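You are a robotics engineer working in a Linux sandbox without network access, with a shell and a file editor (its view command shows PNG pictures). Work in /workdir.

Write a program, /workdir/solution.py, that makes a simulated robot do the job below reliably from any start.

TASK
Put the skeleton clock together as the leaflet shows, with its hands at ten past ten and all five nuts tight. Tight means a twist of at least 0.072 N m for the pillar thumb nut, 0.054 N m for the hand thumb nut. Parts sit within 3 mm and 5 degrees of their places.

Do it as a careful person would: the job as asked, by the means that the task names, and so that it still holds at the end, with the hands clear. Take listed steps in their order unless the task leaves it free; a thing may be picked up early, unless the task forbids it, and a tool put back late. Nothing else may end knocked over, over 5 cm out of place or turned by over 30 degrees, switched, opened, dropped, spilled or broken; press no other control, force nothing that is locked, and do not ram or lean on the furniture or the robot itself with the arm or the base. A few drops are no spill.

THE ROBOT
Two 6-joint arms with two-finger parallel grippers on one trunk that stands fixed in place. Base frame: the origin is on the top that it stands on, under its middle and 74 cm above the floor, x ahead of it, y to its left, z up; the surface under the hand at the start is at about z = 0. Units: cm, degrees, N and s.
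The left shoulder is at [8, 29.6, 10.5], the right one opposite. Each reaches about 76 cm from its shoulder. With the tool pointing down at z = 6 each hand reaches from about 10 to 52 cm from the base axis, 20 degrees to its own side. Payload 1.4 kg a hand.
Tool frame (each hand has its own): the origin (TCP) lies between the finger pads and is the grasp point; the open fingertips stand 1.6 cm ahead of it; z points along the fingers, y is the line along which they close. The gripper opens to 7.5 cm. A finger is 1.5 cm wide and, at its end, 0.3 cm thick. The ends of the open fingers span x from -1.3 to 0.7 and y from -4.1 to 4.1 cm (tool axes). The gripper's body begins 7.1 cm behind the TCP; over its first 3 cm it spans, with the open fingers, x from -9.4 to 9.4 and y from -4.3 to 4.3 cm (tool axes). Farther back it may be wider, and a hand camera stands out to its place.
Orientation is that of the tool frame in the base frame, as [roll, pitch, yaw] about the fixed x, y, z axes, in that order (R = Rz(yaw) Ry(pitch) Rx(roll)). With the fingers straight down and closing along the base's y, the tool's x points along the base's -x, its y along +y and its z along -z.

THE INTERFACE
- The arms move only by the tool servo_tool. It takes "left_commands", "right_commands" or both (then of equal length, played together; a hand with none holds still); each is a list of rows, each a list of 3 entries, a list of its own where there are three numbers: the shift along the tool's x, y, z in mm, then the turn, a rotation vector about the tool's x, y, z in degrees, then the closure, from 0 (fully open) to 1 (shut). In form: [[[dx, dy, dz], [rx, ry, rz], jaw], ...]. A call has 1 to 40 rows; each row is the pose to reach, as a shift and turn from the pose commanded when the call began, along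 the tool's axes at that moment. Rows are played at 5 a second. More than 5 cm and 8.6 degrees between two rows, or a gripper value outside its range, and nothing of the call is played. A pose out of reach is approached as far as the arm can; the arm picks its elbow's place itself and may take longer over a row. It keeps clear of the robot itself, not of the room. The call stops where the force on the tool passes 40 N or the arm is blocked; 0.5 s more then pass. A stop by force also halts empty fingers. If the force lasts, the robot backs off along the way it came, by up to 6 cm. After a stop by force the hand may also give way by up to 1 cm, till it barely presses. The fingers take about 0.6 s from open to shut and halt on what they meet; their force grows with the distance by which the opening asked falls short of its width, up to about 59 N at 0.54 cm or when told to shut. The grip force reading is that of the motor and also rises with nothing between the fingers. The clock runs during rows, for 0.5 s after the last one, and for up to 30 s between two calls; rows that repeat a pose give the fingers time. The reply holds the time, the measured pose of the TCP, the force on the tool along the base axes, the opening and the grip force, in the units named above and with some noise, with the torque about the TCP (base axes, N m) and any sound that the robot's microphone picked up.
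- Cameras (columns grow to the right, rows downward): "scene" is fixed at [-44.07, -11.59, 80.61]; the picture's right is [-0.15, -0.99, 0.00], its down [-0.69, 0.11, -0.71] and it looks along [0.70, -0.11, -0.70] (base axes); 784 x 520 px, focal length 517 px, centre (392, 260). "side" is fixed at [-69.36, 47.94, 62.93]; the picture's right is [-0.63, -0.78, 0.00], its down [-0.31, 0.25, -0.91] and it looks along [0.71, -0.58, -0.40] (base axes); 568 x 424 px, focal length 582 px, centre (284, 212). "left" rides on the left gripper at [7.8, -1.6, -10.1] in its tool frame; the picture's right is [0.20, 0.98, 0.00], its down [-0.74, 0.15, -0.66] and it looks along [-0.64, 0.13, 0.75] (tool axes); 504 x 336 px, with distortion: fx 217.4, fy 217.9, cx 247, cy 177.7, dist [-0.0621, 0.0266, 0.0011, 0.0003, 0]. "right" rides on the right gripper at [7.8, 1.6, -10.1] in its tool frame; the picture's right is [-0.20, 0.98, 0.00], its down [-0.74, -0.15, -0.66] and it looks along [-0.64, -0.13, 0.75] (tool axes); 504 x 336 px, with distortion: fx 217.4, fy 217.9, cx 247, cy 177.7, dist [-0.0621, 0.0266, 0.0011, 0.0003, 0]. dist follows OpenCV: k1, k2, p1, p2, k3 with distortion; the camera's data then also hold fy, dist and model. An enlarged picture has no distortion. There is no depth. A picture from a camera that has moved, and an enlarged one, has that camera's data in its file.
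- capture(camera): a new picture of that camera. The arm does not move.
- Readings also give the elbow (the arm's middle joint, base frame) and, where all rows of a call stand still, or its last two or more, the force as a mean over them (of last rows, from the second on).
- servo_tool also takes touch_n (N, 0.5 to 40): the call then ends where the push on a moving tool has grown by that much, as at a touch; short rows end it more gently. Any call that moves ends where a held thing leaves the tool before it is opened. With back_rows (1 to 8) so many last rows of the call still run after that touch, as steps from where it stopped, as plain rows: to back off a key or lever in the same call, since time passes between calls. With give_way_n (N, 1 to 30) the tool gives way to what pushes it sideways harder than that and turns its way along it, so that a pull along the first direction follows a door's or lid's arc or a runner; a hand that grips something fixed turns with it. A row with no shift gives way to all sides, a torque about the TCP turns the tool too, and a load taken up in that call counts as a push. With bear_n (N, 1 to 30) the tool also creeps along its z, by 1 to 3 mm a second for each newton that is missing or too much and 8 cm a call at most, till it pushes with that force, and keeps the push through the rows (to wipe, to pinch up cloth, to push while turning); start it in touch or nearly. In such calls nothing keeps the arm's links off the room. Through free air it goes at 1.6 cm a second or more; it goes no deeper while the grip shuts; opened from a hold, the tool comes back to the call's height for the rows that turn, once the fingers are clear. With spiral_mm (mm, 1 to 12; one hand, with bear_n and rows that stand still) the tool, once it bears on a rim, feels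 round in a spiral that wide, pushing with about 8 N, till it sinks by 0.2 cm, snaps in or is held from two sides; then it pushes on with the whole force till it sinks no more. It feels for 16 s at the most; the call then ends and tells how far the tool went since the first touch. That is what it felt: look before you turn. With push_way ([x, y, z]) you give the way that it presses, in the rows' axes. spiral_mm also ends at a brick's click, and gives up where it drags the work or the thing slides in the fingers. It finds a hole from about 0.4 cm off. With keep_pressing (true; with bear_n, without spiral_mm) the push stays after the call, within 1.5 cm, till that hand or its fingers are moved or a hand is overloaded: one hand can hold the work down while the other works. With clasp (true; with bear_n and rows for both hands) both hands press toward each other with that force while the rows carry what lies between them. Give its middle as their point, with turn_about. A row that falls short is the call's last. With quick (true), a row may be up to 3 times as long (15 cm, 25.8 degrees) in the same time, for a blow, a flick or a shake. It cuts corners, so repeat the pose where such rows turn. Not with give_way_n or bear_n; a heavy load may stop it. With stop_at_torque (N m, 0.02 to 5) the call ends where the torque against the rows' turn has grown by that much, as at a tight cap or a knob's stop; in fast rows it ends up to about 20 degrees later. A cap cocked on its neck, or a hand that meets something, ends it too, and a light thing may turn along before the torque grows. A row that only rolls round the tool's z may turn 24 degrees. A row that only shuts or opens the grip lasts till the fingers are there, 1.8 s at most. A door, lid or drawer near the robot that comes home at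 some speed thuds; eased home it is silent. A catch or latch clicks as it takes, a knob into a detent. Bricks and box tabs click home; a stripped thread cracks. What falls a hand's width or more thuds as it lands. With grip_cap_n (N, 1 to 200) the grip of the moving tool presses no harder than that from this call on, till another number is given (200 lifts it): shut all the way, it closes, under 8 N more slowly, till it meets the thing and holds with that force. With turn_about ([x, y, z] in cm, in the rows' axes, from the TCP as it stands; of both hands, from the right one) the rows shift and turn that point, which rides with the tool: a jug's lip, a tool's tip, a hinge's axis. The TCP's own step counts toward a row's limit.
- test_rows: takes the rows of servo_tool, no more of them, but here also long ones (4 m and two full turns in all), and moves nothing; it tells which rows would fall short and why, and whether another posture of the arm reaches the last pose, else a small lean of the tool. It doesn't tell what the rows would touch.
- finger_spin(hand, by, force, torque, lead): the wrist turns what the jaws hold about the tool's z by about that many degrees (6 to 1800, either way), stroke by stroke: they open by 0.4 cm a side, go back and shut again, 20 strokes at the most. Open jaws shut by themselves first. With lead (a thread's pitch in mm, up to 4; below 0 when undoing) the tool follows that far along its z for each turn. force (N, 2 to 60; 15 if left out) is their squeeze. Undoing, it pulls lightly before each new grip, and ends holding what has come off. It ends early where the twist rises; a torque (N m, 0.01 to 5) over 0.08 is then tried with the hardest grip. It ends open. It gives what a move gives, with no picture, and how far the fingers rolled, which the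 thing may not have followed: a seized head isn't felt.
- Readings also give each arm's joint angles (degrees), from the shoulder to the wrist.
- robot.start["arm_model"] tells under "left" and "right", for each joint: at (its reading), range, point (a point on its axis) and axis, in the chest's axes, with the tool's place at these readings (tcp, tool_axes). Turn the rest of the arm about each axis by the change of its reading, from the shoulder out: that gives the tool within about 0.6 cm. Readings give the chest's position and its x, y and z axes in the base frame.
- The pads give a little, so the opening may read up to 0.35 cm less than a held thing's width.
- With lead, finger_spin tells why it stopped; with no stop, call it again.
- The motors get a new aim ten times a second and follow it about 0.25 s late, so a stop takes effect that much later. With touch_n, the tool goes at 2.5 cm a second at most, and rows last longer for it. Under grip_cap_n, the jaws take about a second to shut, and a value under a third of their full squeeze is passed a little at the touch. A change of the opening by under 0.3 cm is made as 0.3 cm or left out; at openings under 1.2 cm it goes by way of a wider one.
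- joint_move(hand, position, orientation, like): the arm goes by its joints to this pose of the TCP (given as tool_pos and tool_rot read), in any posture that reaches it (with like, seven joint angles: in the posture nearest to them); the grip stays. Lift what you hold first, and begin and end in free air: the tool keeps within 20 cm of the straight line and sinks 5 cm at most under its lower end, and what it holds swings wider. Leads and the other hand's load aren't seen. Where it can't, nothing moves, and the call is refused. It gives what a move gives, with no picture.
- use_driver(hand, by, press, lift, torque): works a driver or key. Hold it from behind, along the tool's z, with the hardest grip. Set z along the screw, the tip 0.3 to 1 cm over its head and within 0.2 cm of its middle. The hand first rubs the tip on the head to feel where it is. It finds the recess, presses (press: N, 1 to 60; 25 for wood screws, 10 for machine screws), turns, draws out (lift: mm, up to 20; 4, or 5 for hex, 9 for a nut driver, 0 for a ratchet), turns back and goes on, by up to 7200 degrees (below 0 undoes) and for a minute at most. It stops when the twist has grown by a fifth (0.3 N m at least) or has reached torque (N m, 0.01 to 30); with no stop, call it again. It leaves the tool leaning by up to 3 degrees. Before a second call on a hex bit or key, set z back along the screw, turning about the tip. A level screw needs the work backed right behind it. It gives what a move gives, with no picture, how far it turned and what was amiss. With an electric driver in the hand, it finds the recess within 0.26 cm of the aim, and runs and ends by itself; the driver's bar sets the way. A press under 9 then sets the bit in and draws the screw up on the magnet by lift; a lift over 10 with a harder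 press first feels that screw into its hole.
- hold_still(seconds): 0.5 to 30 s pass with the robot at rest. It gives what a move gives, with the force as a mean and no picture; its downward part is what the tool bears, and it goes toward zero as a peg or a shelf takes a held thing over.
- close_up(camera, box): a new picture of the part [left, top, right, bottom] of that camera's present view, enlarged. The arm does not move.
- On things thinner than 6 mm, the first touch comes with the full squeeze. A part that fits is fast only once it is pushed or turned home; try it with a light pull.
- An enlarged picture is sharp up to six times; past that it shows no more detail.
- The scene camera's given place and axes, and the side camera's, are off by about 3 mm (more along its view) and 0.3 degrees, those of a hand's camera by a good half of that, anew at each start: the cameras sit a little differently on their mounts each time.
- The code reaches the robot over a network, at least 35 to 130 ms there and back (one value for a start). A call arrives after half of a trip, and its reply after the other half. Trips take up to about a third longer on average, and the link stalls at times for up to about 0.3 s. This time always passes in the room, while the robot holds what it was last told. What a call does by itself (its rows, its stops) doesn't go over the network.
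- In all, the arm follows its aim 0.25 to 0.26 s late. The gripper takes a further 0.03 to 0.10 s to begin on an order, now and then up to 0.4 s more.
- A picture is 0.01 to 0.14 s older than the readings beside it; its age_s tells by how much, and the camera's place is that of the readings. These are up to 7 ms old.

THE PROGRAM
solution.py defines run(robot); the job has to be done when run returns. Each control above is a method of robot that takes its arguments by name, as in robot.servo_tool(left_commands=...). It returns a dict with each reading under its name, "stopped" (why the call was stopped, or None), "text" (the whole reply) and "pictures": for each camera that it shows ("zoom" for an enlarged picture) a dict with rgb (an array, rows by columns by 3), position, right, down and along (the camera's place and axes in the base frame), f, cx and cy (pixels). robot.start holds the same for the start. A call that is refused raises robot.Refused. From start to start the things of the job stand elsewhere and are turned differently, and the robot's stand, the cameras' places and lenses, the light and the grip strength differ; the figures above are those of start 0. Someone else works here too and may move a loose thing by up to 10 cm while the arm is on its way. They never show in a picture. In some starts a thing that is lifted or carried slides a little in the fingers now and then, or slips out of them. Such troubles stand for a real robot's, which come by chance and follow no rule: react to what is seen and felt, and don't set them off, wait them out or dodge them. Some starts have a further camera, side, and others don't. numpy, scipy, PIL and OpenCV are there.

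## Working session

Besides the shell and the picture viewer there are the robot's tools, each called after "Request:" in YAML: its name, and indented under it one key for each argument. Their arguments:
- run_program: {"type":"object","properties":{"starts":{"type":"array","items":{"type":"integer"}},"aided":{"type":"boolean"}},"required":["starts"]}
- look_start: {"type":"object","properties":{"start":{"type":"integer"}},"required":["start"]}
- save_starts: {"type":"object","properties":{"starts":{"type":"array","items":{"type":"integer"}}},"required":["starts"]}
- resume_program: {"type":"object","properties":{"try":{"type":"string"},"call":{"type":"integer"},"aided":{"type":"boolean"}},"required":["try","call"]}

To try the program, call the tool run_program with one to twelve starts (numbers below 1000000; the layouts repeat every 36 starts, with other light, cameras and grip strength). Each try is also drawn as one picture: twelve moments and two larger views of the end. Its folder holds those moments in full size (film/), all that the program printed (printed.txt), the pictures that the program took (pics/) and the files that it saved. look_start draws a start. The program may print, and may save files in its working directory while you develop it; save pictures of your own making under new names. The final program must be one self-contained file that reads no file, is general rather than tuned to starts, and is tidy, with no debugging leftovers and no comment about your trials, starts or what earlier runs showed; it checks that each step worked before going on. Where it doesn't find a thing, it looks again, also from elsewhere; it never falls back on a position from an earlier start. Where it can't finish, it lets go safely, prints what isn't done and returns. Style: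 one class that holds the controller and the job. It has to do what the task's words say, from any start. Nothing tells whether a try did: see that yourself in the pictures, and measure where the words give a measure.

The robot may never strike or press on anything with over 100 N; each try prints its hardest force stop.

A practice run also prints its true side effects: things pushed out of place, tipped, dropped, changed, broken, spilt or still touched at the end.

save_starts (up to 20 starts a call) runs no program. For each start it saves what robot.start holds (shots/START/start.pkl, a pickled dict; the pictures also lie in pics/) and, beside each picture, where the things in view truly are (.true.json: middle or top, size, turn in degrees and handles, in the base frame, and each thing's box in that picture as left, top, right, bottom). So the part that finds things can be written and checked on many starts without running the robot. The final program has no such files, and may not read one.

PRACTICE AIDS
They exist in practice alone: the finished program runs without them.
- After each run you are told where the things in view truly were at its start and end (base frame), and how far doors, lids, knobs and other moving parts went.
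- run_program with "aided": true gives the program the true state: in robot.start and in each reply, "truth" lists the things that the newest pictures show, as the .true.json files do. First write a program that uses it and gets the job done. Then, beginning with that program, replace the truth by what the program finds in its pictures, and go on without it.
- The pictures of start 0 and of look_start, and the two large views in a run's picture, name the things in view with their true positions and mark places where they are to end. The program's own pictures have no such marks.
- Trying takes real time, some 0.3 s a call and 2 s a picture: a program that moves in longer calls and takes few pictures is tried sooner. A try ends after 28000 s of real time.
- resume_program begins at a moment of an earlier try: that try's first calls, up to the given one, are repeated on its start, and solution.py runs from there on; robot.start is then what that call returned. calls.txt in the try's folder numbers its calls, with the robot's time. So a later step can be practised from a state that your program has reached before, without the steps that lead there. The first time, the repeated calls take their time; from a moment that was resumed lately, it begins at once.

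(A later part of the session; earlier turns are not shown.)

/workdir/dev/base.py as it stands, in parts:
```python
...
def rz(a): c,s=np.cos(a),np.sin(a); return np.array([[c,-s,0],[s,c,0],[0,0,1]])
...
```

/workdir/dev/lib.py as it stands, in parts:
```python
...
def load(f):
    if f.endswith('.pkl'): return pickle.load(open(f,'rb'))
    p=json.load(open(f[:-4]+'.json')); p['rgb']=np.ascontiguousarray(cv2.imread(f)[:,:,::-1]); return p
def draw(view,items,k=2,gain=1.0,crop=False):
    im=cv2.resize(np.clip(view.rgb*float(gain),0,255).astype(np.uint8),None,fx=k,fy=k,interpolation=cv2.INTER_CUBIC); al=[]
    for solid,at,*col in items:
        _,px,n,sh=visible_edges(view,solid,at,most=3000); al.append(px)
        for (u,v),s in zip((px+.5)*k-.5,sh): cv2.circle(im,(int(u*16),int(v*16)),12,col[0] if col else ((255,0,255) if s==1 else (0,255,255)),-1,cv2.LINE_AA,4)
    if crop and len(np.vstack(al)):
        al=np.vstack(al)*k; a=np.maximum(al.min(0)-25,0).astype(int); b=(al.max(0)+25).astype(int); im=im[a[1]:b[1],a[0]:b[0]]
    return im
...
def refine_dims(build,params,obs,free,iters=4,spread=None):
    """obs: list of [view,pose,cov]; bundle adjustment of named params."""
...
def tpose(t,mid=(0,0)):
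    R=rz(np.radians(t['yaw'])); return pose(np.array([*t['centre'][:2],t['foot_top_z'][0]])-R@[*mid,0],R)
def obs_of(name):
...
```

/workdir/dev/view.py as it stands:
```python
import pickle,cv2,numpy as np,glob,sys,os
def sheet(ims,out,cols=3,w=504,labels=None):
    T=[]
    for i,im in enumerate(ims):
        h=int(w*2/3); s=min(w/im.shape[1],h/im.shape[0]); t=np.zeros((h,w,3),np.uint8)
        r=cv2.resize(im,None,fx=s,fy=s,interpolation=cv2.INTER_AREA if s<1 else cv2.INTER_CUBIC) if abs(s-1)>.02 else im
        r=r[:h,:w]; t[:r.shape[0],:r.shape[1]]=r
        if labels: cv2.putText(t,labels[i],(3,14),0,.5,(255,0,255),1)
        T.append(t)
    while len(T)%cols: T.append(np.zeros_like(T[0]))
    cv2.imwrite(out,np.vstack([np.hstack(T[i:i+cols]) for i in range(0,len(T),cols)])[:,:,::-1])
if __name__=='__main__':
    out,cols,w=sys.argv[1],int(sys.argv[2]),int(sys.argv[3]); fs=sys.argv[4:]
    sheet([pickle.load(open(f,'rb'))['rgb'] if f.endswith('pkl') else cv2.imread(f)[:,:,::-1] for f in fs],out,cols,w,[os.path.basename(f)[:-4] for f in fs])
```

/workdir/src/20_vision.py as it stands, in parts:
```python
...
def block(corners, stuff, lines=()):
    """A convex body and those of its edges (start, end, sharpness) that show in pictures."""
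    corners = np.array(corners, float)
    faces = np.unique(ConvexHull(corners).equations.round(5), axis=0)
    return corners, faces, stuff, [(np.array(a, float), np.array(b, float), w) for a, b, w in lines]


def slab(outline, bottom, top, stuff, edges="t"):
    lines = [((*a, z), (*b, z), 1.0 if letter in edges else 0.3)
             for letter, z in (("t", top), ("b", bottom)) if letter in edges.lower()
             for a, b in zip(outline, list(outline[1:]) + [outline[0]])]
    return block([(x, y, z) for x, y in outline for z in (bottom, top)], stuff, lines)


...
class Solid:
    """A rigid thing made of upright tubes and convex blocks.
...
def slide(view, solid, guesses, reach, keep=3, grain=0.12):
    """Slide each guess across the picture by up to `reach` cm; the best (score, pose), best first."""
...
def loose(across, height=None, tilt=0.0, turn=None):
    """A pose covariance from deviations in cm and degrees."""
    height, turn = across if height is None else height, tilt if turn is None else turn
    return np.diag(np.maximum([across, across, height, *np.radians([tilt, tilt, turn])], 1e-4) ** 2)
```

View /workdir/tmp/a.png

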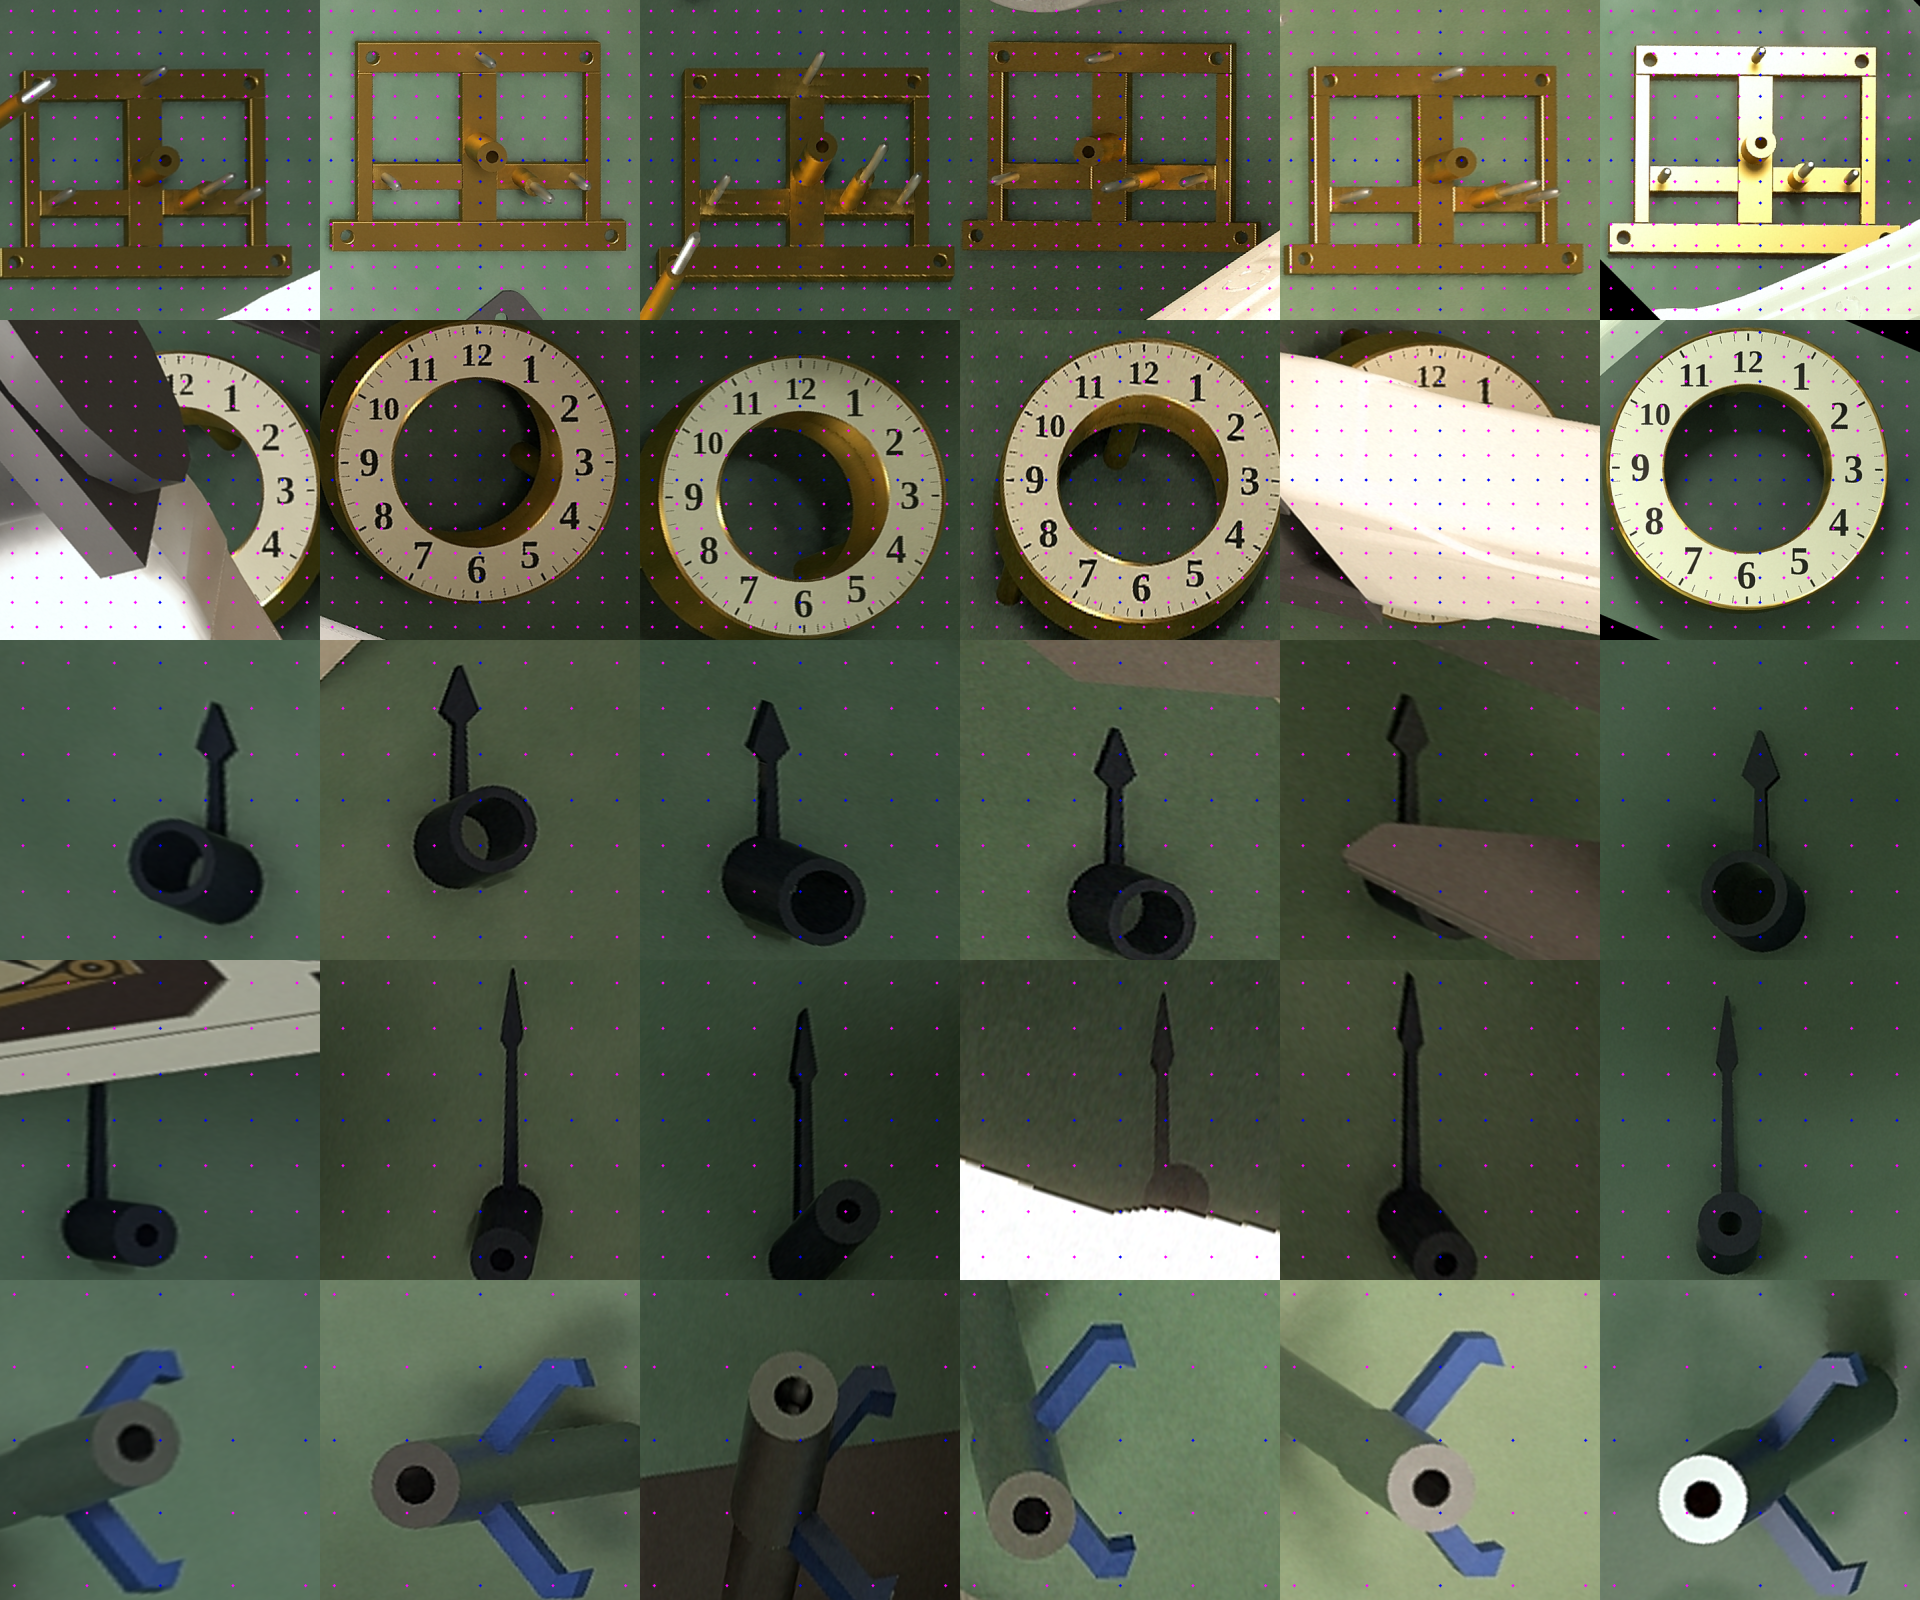

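```bash
cd /workdir; cat > tmp/m6.py <<'E'
exec(open('/workdir/dev/lib.py').read())
def G(p): return type('P',(),p)
def tube(lo,hi,r,bore,stuff,edges,x=0,y=0): return (x,y,lo,hi,r,bore,stuff,edges)
M={}
def model(name,mid=(0,0),fixed=(),**p):
    def deco(f): M[name]=(lambda q:f(G(q)),p,mid,fixed); return f
    return deco
@model('mainspring barrel',R=2.52,g=.25,D=2.15,d=1.8,r=.55,H=2.8,b=.23)
def _(g): return Solid([tube(0,g.g,g.R,0,'brass','TB'),tube(g.g,g.d,g.D,0,'brass','Tbs'),tube(g.d,g.H,g.r,g.b,'brass','tbsh')])
@model('large clock wheel',P=.58,p=.45,t=.45,w0=2.25,w1=2.45,R=2.22,I=1.8,h0=2.3,r=.55,H=3.5,b=.23)
def _(g): return Solid([tube(0,g.p,g.P,0,'steel','TB'),tube(g.p,g.h0,g.t,0,'steel','s'),tube(g.w0,g.w1,g.R,g.I,'brass','TBh'),tube(g.h0,g.H,g.r,g.b,'steel','tsh')])
@model('copper clock wheel',P=.58,p0=2.05,p1=2.55,t=.45,w0=2.6,w1=2.8,R=1.92,I=1.5,h0=2.6,r=.55,H=3.8,b=.23,fixed=('p0','p1','P'))
def _(g): return Solid([tube(0,g.h0,g.t,0,'steel','bs'),tube(g.p0,g.p1,g.P,0,'steel','B'),tube(g.w0,g.w1,g.R,g.I,'copper','TBh'),tube(g.h0,g.H,g.r,g.b,'steel','tsh')])
@model('escape wheel',P=.58,p0=2.5,p1=3.0,t=.45,w0=3.1,w1=3.3,R=1.28,I=.9,h0=3.1,r=.55,H=4.3,b=.23,fixed=('p0','p1','P'))
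def _(g): return Solid([tube(0,g.h0,g.t,0,'steel','bs'),tube(g.p0,g.p1,g.P,0,'steel','B'),tube(g.w0,g.w1,g.R,g.I,'steel','TBh'),tube(g.h0,g.H,g.r,g.b,'steel','tsh')])
@model('clock anchor',mid=(.55,0),t=.45,w0=3.1,w1=3.3,h0=3.0,r=.55,H=4.3,b=.23,ax=.25,ay=.5,bx=1.15,by=1.6,cx=1.4,cy=1.4,dx=.45,dy=.3,ex=1.6,ey=1.65,fx=1.7,fy=1.25,fixed=('ax','dx'))
def _(g): return Solid([tube(0,g.h0,g.t,0,'steel','bs'),tube(g.h0,g.H,g.r,g.b,'steel','tsh')],
   [slab([(x,s*y) for x,y in o],g.w0,g.w1,'blue','tb') for s in(1,-1) for o in([(g.ax,g.ay),(g.bx,g.by),(g.cx,g.cy),(g.dx,g.dy)],[(g.bx,g.by),(g.ex,g.ey),(g.fx,g.fy),(g.cx,g.cy)])])
@model('cannon pinion',P=.6,p=.35,t=.42,H=2.7,b=.23)
def _(g): return Solid([tube(0,g.p,g.P,0,'steel','TB'),tube(g.p,g.H,g.t,g.b,'steel','tbsh')])
@model('minute wheel',R=1.52,I=1.15,w=.2,P=.55,H=1.3,b=.23)
def _(g): return Solid([tube(0,g.w,g.R,g.I,'brass','TBh'),tube(0,g.H,g.P,g.b,'steel','Tsh')])
@model('hour wheel',R=1.62,I=1.28,w=.2,P=.8,p=1.45,r=.62,H=2.2,b=.47)
def _(g): return Solid([tube(0,g.w,g.R,g.I,'brass','TBh'),tube(0,g.p,g.P,0,'brass','tbs'),tube(g.p,g.H,g.r,g.b,'brass','Tsh')])
@model('pillar thumb nut',R=.8,H=.9,b=.25,h=.8,r=.7)
def _(g): return Solid([tube(0,g.h,g.R,0,'brass','Tbs'),tube(g.h,g.H,g.r,g.b,'brass','Th')])
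@model('hand thumb nut',R=.65,H=1.0,b=.25,h=.9,r=.55,fixed=('H',))
def _(g): return Solid([tube(0,g.h,g.R,0,'steel','Tbs'),tube(g.h,g.H,g.r,g.b,'steel','Th')])
def hand(g): return Solid([tube(0,g.H,g.R,g.b,'black','tbsh')],[slab([(-g.w0,g.R-.05),(g.w0,g.R-.05),(g.w1,g.y1),(-g.w1,g.y1)],0,g.t,'black','tb'),slab([(-g.w1,g.y1),(g.w1,g.y1),(g.w2,g.y2),(g.w3,g.L),(-g.w3,g.L),(-g.w2,g.y2)],0,g.t,'black','tb')])
model('hour hand',mid=(0,1.45),H=.8,R=.95,b=.65,w0=.15,w1=.13,y1=2.5,w2=.42,y2=2.9,w3=.04,L=3.85,t=.12)(hand)
model('minute hand',mid=(0,2.35),H=.8,R=.7,b=.23,w0=.15,w1=.1,y1=3.7,w2=.24,y2=4.1,w3=.03,L=5.4,t=.12)(hand)
@model('clock dial',R=5.8,I=3.4,F=5.68,f=3.48,lo=1.6,H=2.5,fx=4.4,fy=-1.3,ty=4.4,fr=.5,k0=5.25,k1=5.6,kw=.05,fixed=('fx','fy','ty'))
def _(g): return Solid([tube(g.lo,g.H,g.R,g.I,'brass','Tbs'),tube(g.H-.02,g.H,g.F,g.f,'paper','th')]+[tube(0,g.lo,g.fr,0,'brass','bs',x,y) for x,y in((g.fx,g.fy),(-g.fx,g.fy),(0,g.ty))],
   [block([(0,5,2),(.1,5,2),(0,5.1,2),(0,5,2.1)],'brass',[(rz(k*np.pi/6)@[s*g.kw,g.k0,g.H],rz(k*np.pi/6)@[s*g.kw,g.k1,g.H],1) for k in range(12) for s in(1,-1)])])
@model('clock front plate',t=.3,bx=6.9,b0=-4.9,b1=-3.55,tx=5.7,t0=3.5,t1=4.9,s0=5.0,c=.8,m0=-1.9,m1=-.7,hx=6.25,hy=-4.2,gx=5.05,gy=4.2,hr=.3,R=.75,H=1.3,b=.25,fx=4.4,fy=-1.3,ty=4.3,r=.2,ph=1.3,mx=2.0,my=-1.3,mr=.5,mh=1.3,mH=2.4,fixed=('hy',))
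def _(g): return Solid([tube(g.t,g.H,g.R,g.b,'brass','tbsh'),tube(g.t,g.mh,g.mr,0,'brass','tbs',g.mx,g.my),tube(g.mh,g.mH,g.r,0,'steel','Ts',g.mx,g.my)]
  +[tube(g.t,g.ph,g.r,0,'steel','Tbs',x,y) for x,y in((g.fx,g.fy),(-g.fx,g.fy),(0,g.ty))]+[tube(g.t-.01,g.t,g.hr,0,'hole','t',s*x,y) for s in(1,-1) for x,y in((g.hx,g.hy),(g.gx,g.gy))],
  [bar(-g.bx,g.bx,g.b0,g.b1,0,g.t,'brass','tb'),bar(-g.tx,g.tx,g.t0,g.t1,0,g.t,'brass','tb'),bar(-g.c,g.c,g.b1,g.t0,0,g.t,'brass','tb')]+[bar(s*a,s*b,y0,y1,0,g.t,'brass','tb') for s in(1,-1) for a,b,y0,y1 in((g.s0,g.tx,g.b1,g.t0),(g.c,g.s0,g.m0,g.m1))])
@model('clock backboard',bx=8.99,by=7.5,bc=1.9,bz=1.78,pz=2.08,px0=7.36,py0=-5.3,px1=7.36,py1=-2.05,px2=5.93,py2=5.5,fx=6.36,fy=-4.3,gx=5.12,gy=4.29,pr=.427,ph=6.8,sr=.21,sh=8.04,
 ax=-3.31,ay=-.82,nx=-1.755,ny=3.4,ex=.9,ey=3.41,kx=2.766,ky=1.33,r=.197,h=4.83,ch=12.5,wr=.518,wz=2.23,lx=1.758,ly0=-6.98,ly1=-5.92,fixed=('py1',))
def _(g):
    T=[]
    for x,y in((g.fx,g.fy),(-g.fx,g.fy),(g.gx,g.gy),(-g.gx,g.gy)): T+=[(x,y,g.pz,g.ph,g.pr,0,'brass','tbs'),(x,y,g.ph,g.sh,g.sr,0,'steel','Tbs')]
    for x,y,h in((g.ax,g.ay,g.h),(0,0,g.ch),(g.nx,g.ny,g.h),(g.ex,g.ey,g.h),(g.kx,g.ky,g.h)): T+=[(x,y,g.pz,g.wz,g.wr,0,'steel','t'),(x,y,g.wz,h,g.r,0,'steel','Tbs')]
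    a,b,c=g.bx,g.by,g.bc
    return Solid(T,[slab([(a,b-c),(a-c,b),(c-a,b),(-a,b-c),(-a,c-b),(c-a,-b),(a-c,-b),(a,c-b)],0,g.bz,'wood','tb'),
       slab([(g.px0,g.py0),(g.px1,g.py1),(g.px2,g.py2),(-g.px2,g.py2),(-g.px1,g.py1),(-g.px0,g.py0)],g.bz,g.pz,'brass','t'),bar(-g.lx,g.lx,g.ly0,g.ly1,g.bz,g.bz+.02,'brass')])
if __name__=='__main__':
  try: D=pickle.load(open('tmp/dims.pkl','rb'))
  except: D={}
  ims=[]
  for name in [n for n in M if any(a in n for a in sys.argv[1:])]:
    build,p,mid,fixed=M[name]; S=build(p); obs=[]
    for v,t,n in obs_of(name):
        T=tpose(t,mid); c=slide(v,S,[T],1.5,grain=.08)
        if not c: continue
        at,_,sc=fit([v],S,c[0][1],loose(.4,.4,.4,.5),reach=.3)
        if sc>.42: obs.append([v,at,loose(.4,.4,.4,.5),T,sc])
    obs.sort(key=lambda o:-o[4]); obs=obs[:max(4,int(len(obs)*.8))]
    print(name,len(obs),[round(o[4],2) for o in obs])
    if not obs: continue
    D[name]=refine_dims(build,dict(p),obs,[k for k in p if k not in fixed],iters=6)
    sd=sorted(obs,key=lambda o:o[0].size[0])
    ims+=[draw(o[0],[(build(D[name]),o[1])],k=3,crop=True,gain=1.3) for o in (sd[0],sd[-1],sd[-2])]
  pickle.dump(D,open('tmp/dims.pkl','wb')); sheet(ims,'tmp/a.png',6 if len(ims)>9 else 3,330 if len(ims)>9 else 660)
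E
time python3 tmp/m6.py barrel wheel anchor cannon nut hand | grep -v '^it'
```

```text
mainspring barrel 8 [np.float64(0.59), np.float64(0.55), np.float64(0.54), np.float64(0.52), np.float64(0.52), np.float64(0.51), np.float64(0.5), np.float64(0.48)]
R=2.661, g=0.355, D=2.280, d=1.746, r=0.593, H=2.805, b=0.242
large clock wheel 2 [np.float64(0.48), np.float64(0.43)]
P=0.636(±0.02), p=0.496(±0.04), t=0.474, w0=2.120(±0.03), w1=2.269(±0.03), R=2.381, I=1.956, h0=2.300(±0.20), r=0.592, H=3.468(±0.03), b=0.215
copper clock wheel 1 [np.float64(0.43)]
t=0.490, w0=2.615(±0.02), w1=2.800(±0.02), R=2.091(±0.02), I=1.661, h0=2.600(±0.20), r=0.581, H=3.807(±0.02), b=0.215(±0.02)Traceback (most recent call last):
  File "/workdir/tmp/m6.py", line 64, in <module>
    ims+=[draw(o[0],[(build(D[name]),o[1])],k=3,crop=True,gain=1.3) for o in (sd[0],sd[-1],sd[-2])]
                                                                                           ~~^^^^
IndexError: list index out of range

real	0m3.798s
user	0m3.783s
sys	0m0.158s
```

View /workdir/tmp/a.png

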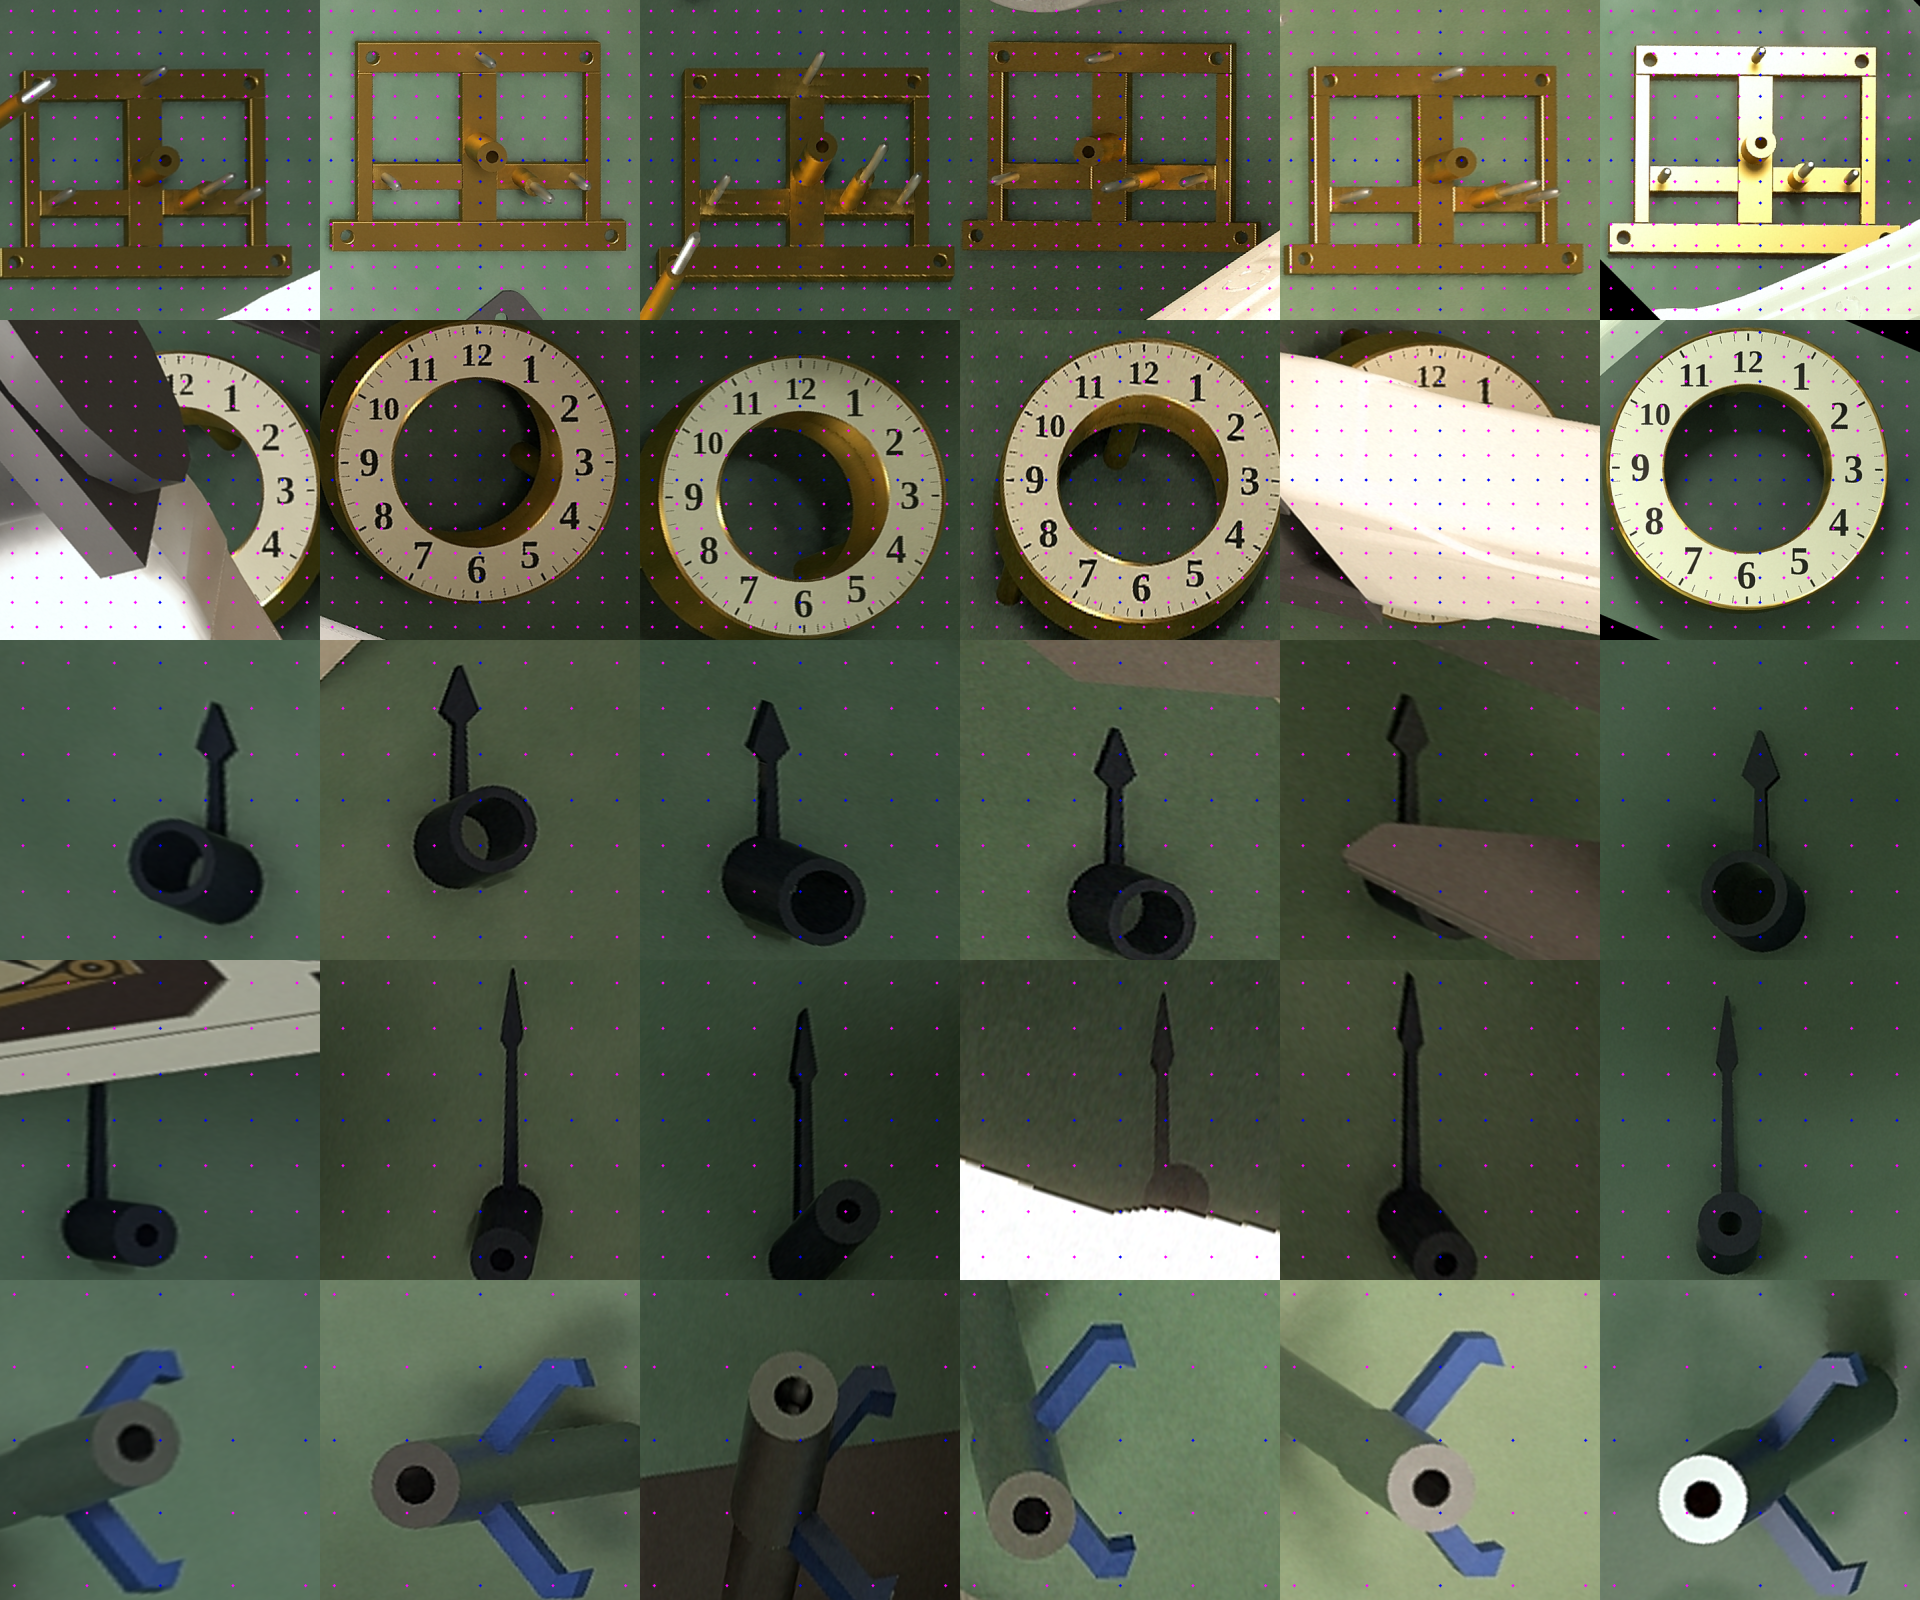

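```bash
cd /workdir; python3 - <<'E'
s=open('tmp/m6.py').read()
s=s.replace("r=.55,H","r=.6,H").replace("t=.45","t=.48").replace("R=2.52,g=.25,D=2.15","R=2.66,g=.35,D=2.28").replace("R=2.22,I=1.8","R=2.38,I=1.95").replace("w0=2.25,w1=2.45","w0=2.1,w1=2.3").replace("R=1.92,I=1.5","R=2.08,I=1.66").replace("R=1.28,I=.9","R=1.4,I=1.0").replace("R=1.52,I=1.15","R=1.65,I=1.25").replace("R=1.62,I=1.28","R=1.75,I=1.35").replace("P=.58","P=.64")
a=s.index("    build,p,mid,fixed=M[name]")
s=s[:a]+'''    build,p,mid,fixed=M[name]; O=obs_of(name); p=dict(p)
    for rnd in range(3):
      S=build(p); obs=[]
      for v,t,n in O:
        T=tpose(t,mid); c=slide(v,S,[T],1.5,grain=.08)
        if not c: continue
        at,_,sc=fit([v],S,c[0][1],loose(.4,.4,.4,.5),reach=.3)
        obs.append([v,at,loose(.4,.4,.4,.5),T,sc])
      obs.sort(key=lambda o:-o[4]); obs=[o for o in obs if o[4]>.68*obs[0][4]]
      if rnd==2: print(name,len(O),len(obs),np.round([o[4] for o in obs],2))
      import io,contextlib
      with contextlib.redirect_stdout(sys.stdout if rnd==2 else io.StringIO()): p=refine_dims(build,p,obs,[k for k in p if k not in fixed],iters=4)
    D[name]=p
    sd=sorted(obs,key=lambda o:o[0].size[0])
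    ims+=[draw(o[0],[(build(D[name]),o[1])],k=3,crop=True,gain=1.3) for o in (sd[0],sd[-1])]
  pickle.dump(D,open('tmp/dims.pkl','wb')); sheet(ims,'tmp/a.png',6 if len(ims)>9 else 2,300 if len(ims)>9 else 800)
'''
open('tmp/m6.py','w').write(s)
E
time python3 tmp/m6.py barrel wheel anchor cannon nut hand | grep -v '^it'
```

```text
mainspring barrel 12 10 [0.82 0.79 0.76 0.76 0.75 0.74 0.73 0.72 0.71 0.66]
R=2.776, g=0.278, D=2.289, d=1.649, r=0.593, H=2.722, b=0.243
large clock wheel 16 15 [0.71 0.7  0.7  0.69 0.69 0.68 0.67 0.67 0.66 0.66 0.65 0.64 0.64 0.61 0.49]
P=0.658, p=0.616(±0.02), t=0.489, w0=2.117, w1=2.283, R=2.458, I=1.966, h0=2.300(±0.20), r=0.598, H=3.480, b=0.241
copper clock wheel 14 13 [0.73 0.72 0.7  0.7  0.69 0.69 0.68 0.68 0.67 0.65 0.64 0.59 0.53]
t=0.492, w0=2.631, w1=2.786, R=2.162, I=1.666, h0=2.600(±0.20), r=0.599, H=3.790, b=0.241
escape wheel 14 11 [0.66 0.65 0.62 0.62 0.61 0.6  0.59 0.59 0.59 0.59 0.53]
t=0.488, w0=3.130, w1=3.316, R=1.464, I=1.066, h0=3.100(±0.20), r=0.595, H=4.312, b=0.238
clock anchor 16 15 [0.82 0.81 0.8  0.8  0.79 0.78 0.78 0.76 0.75 0.74 0.74 0.73 0.72 0.72 0.71]
t=0.490, w0=3.114, w1=3.352, h0=3.000(±0.20), r=0.596, H=4.305, b=0.240, ay=0.596, bx=1.092, by=1.641, cx=1.299, cy=1.307, dy=0.266, ex=1.499, ey=1.639, fx=1.647, fy=1.245
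cannon pinion 16 15 [0.83 0.82 0.79 0.79 0.78 0.78 0.77 0.77 0.77 0.76 0.76 0.72 0.72 0.71 0.66]
P=0.644, p=0.521, t=0.433, H=2.809, b=0.242
minute wheel 12 10 [0.67 0.64 0.64 0.63 0.62 0.62 0.61 0.6  0.54 0.48]
R=1.791, I=1.265, w=0.057, P=0.671, H=1.171, b=0.244
hour wheel 14 12 [0.69 0.69 0.68 0.67 0.66 0.65 0.64 0.64 0.61 0.61 0.61 0.59]
R=1.864, I=1.361, w=0.162, P=0.843, p=1.360, r=0.640, H=2.166, b=0.451
pillar thumb nut 44 33 [0.92 0.92 0.91 0.9  0.9  0.9  0.9  0.9  0.9  0.89 0.89 0.89 0.89 0.88 0.88 0.87 0.86 0.86 0.86 0.86 0.85 0.85 0.85 0.84 0.84 0.83 0.83 0.82 0.81 0.77 0.71 0.66 0.65]
R=0.789, H=0.848, b=0.263, h=0.830, r=0.732
hand thumb nut 2 1 [0.69]
R=0.603, b=0.448(±0.02), h=0.805(±0.02), r=0.490(±0.05)
hour hand 16 13 [0.89 0.88 0.87 0.86 0.83 0.83 0.83 0.82 0.82 0.81 0.78 0.76 0.75]
H=0.767, R=0.936, b=0.671, w0=0.202, w1=0.140, y1=2.594, w2=0.429, y2=2.913, w3=0.060, L=3.894, t=0.011
minute hand 16 11 [0.89 0.87 0.83 0.82 0.81 0.78 0.78 0.78 0.76 0.73 0.7 ]
H=0.759, R=0.689, b=0.243, w0=0.179, w1=0.117, y1=3.724(±0.03), w2=0.251, y2=4.002(±0.02), w3=0.033, L=5.414(±0.02), t=0.009
real	0m56.089s
user	0m55.853s
sys	0m0.459s
```

View /workdir/tmp/a.png

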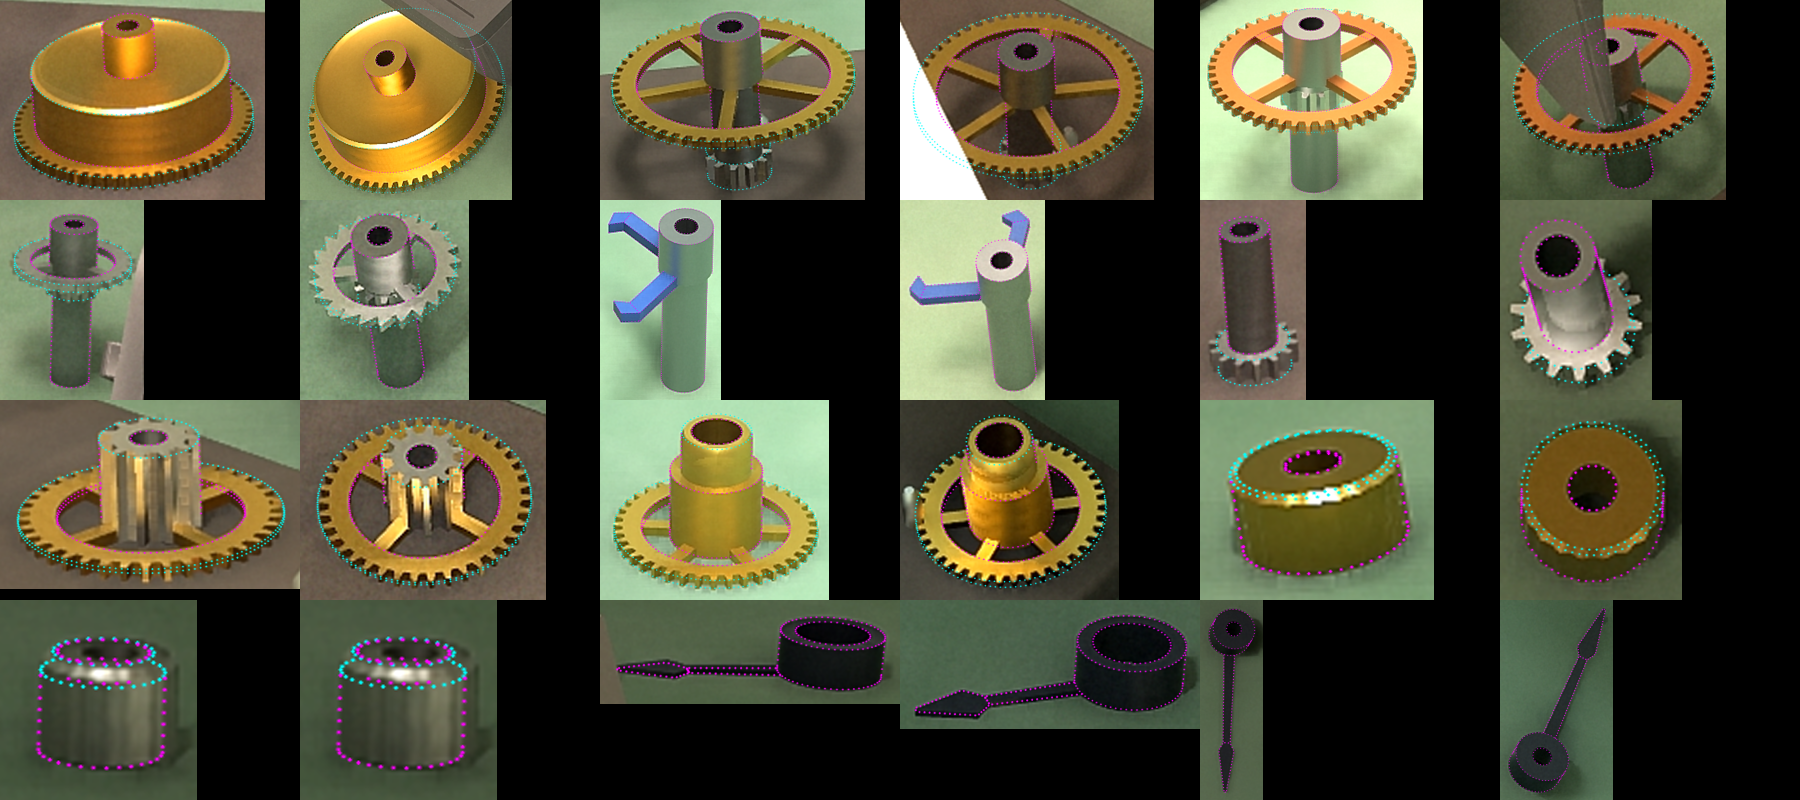

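```bash
cd /workdir; time python3 tmp/m6.py dial plate backboard | grep -v '^it'
```

```text
clock dial 16 9 [0.9  0.88 0.88 0.87 0.86 0.84 0.84 0.83 0.82]
R=5.772, I=3.400(±0.20), F=5.680, f=3.463, lo=1.669, H=2.458, fr=0.526, k0=5.250(±0.20), k1=5.600(±0.20), kw=-0.000
clock front plate 16 12 [0.88 0.87 0.84 0.8  0.79 0.79 0.78 0.78 0.77 0.75 0.71 0.61]
t=0.208, bx=6.893, b0=-4.899, b1=-3.508, tx=5.699, t0=3.505, t1=4.896, s0=5.005, c=0.806, m0=-1.999, m1=-0.802, hx=6.197, gx=5.002, gy=4.202, hr=0.296, R=0.689, H=1.146, b=0.267, fx=4.403, fy=-1.395, ty=4.305, r=0.211, ph=1.091, mx=1.956, my=-1.399, mr=0.438, mh=1.143, mH=2.180(±0.02)
clock backboard 16 13 [0.77 0.77 0.76 0.75 0.74 0.72 0.71 0.71 0.71 0.7  0.69 0.68 0.57]
bx=8.918, by=7.417, bc=1.951, bz=1.698, pz=2.058, px0=7.218, py0=-5.197, px1=7.225, px2=5.819, py2=5.417, fx=6.208, fy=-4.190, gx=5.006, gy=4.207, pr=0.422, ph=6.740, sr=0.218, sh=7.838, ax=-3.226, ay=-0.783, nx=-1.701, ny=3.340, ex=0.907, ey=3.343, kx=2.726, ky=1.313, r=0.208, h=4.685, ch=12.237(±0.03), wr=0.508, wz=2.196, lx=1.713, ly0=-6.784, ly1=-5.762
real	0m41.230s
user	1m6.174s
sys	0m0.202s
```

View /workdir/tmp/a.png

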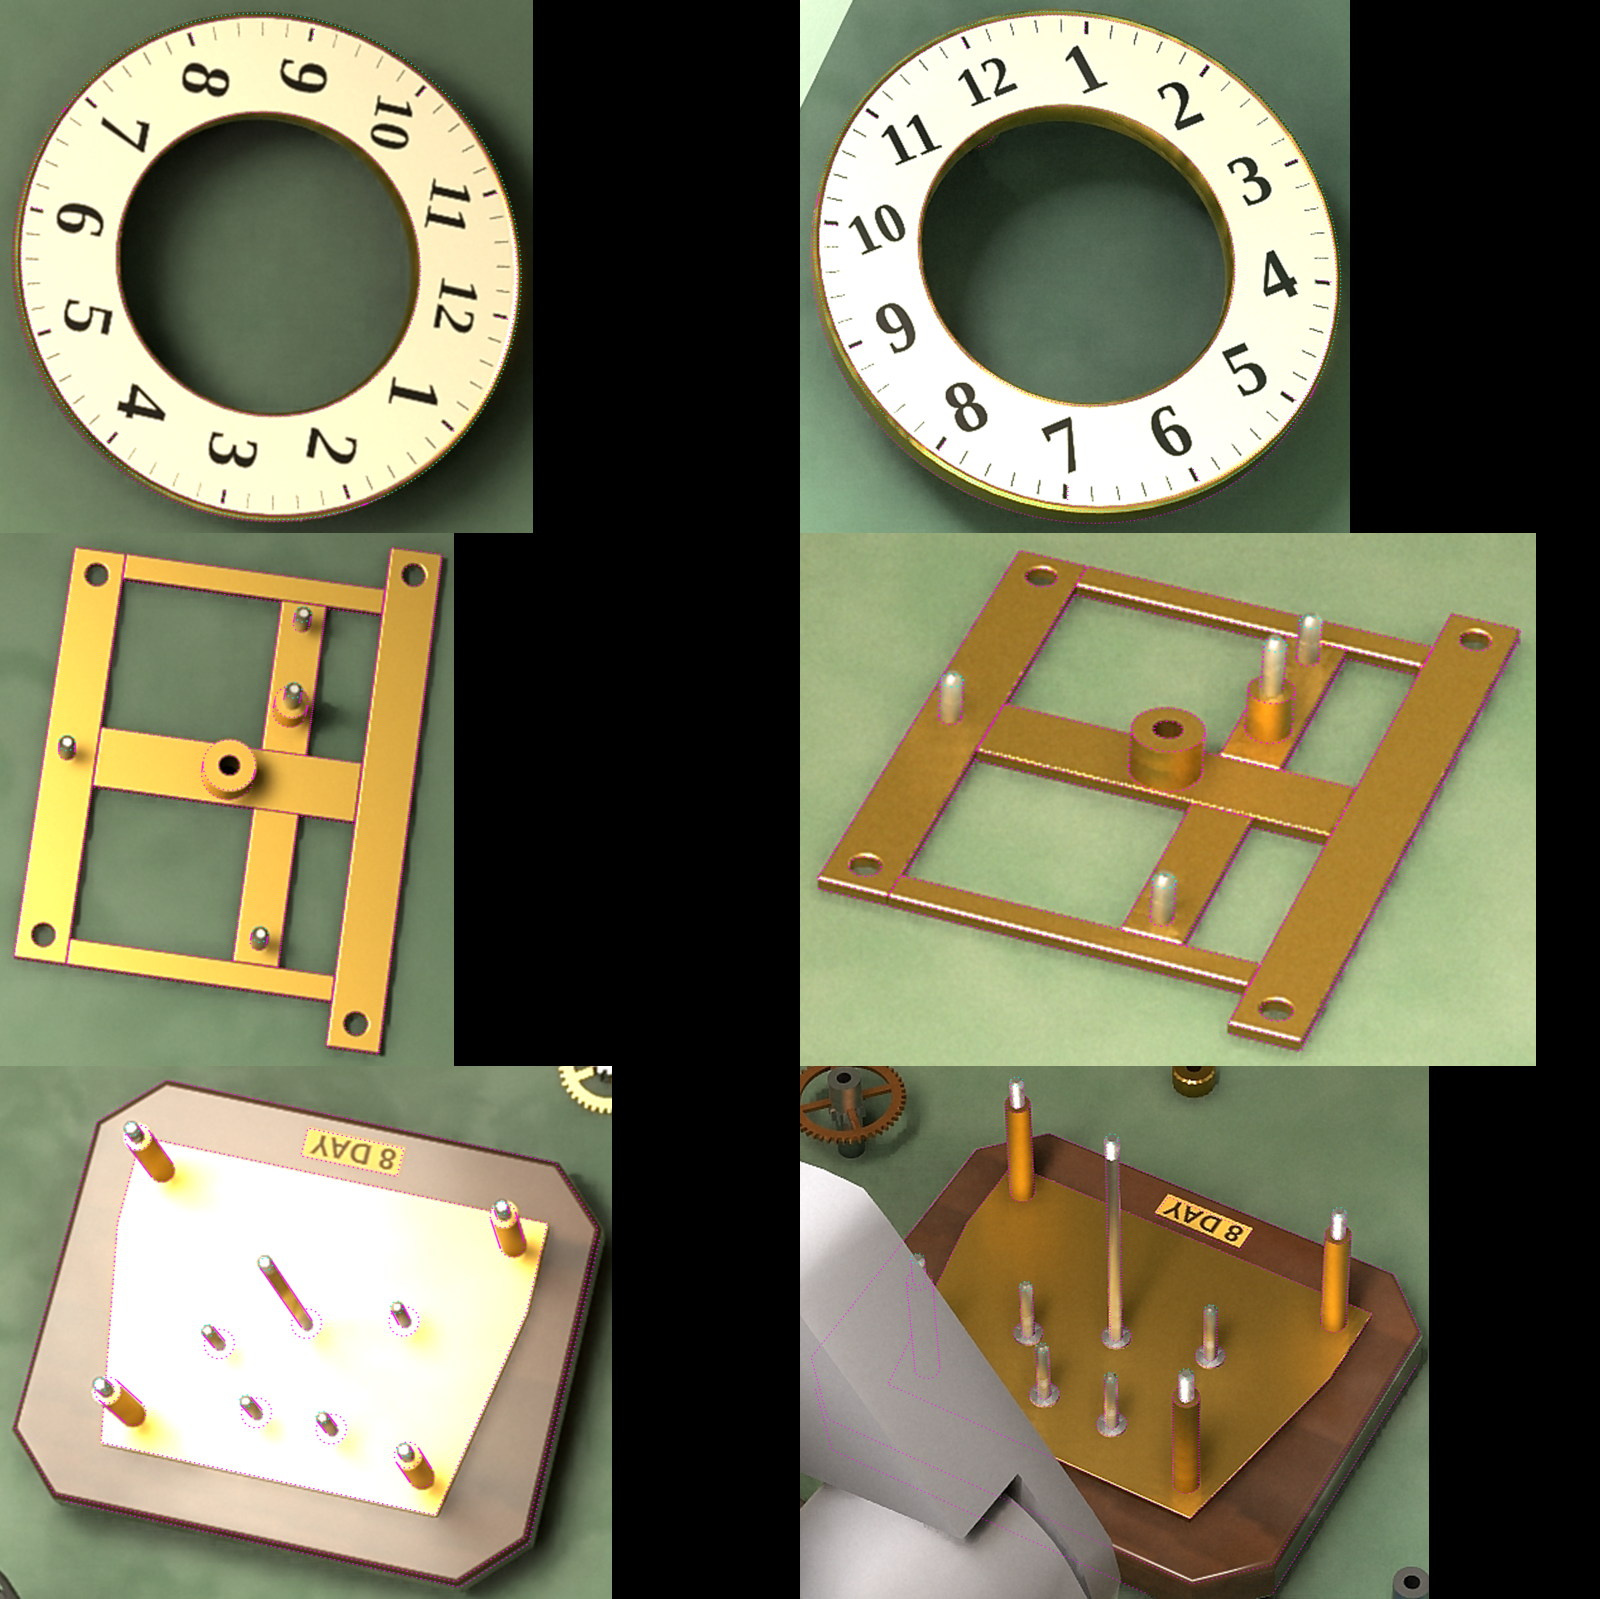

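```bash
cd /workdir
cat > tmp/m7.py <<'E'
exec(open('/workdir/dev/lib.py').read())
th=pickle.load(open('tmp/allth.pkl','rb'))
L={}
for s in range(36):
    for f in glob.glob(f'shots/{s}/pics/*.true.json'):
        for t in json.load(open(f))['things']:
            if t['name'] not in [x['name'] for x in th[4]]+['hand thumb nut']: L.setdefault(s,{})[t['name'],tuple(t['centre'])]=(t['size'],t['yaw'])
for s in L: print(s,L[s])
E
python3 tmp/m7.py | cut -c1-330; python3 dev/view.py tmp/a.png 4 480 shots/{1,2,6,9,10,13,15,17,22,27,32,35}/pics/000_scene.png
```

```text
24 {('leaflet', (57.3, 20.4, 13.3)): ([42.0, 19.3, 26.5], -91.0)}
```

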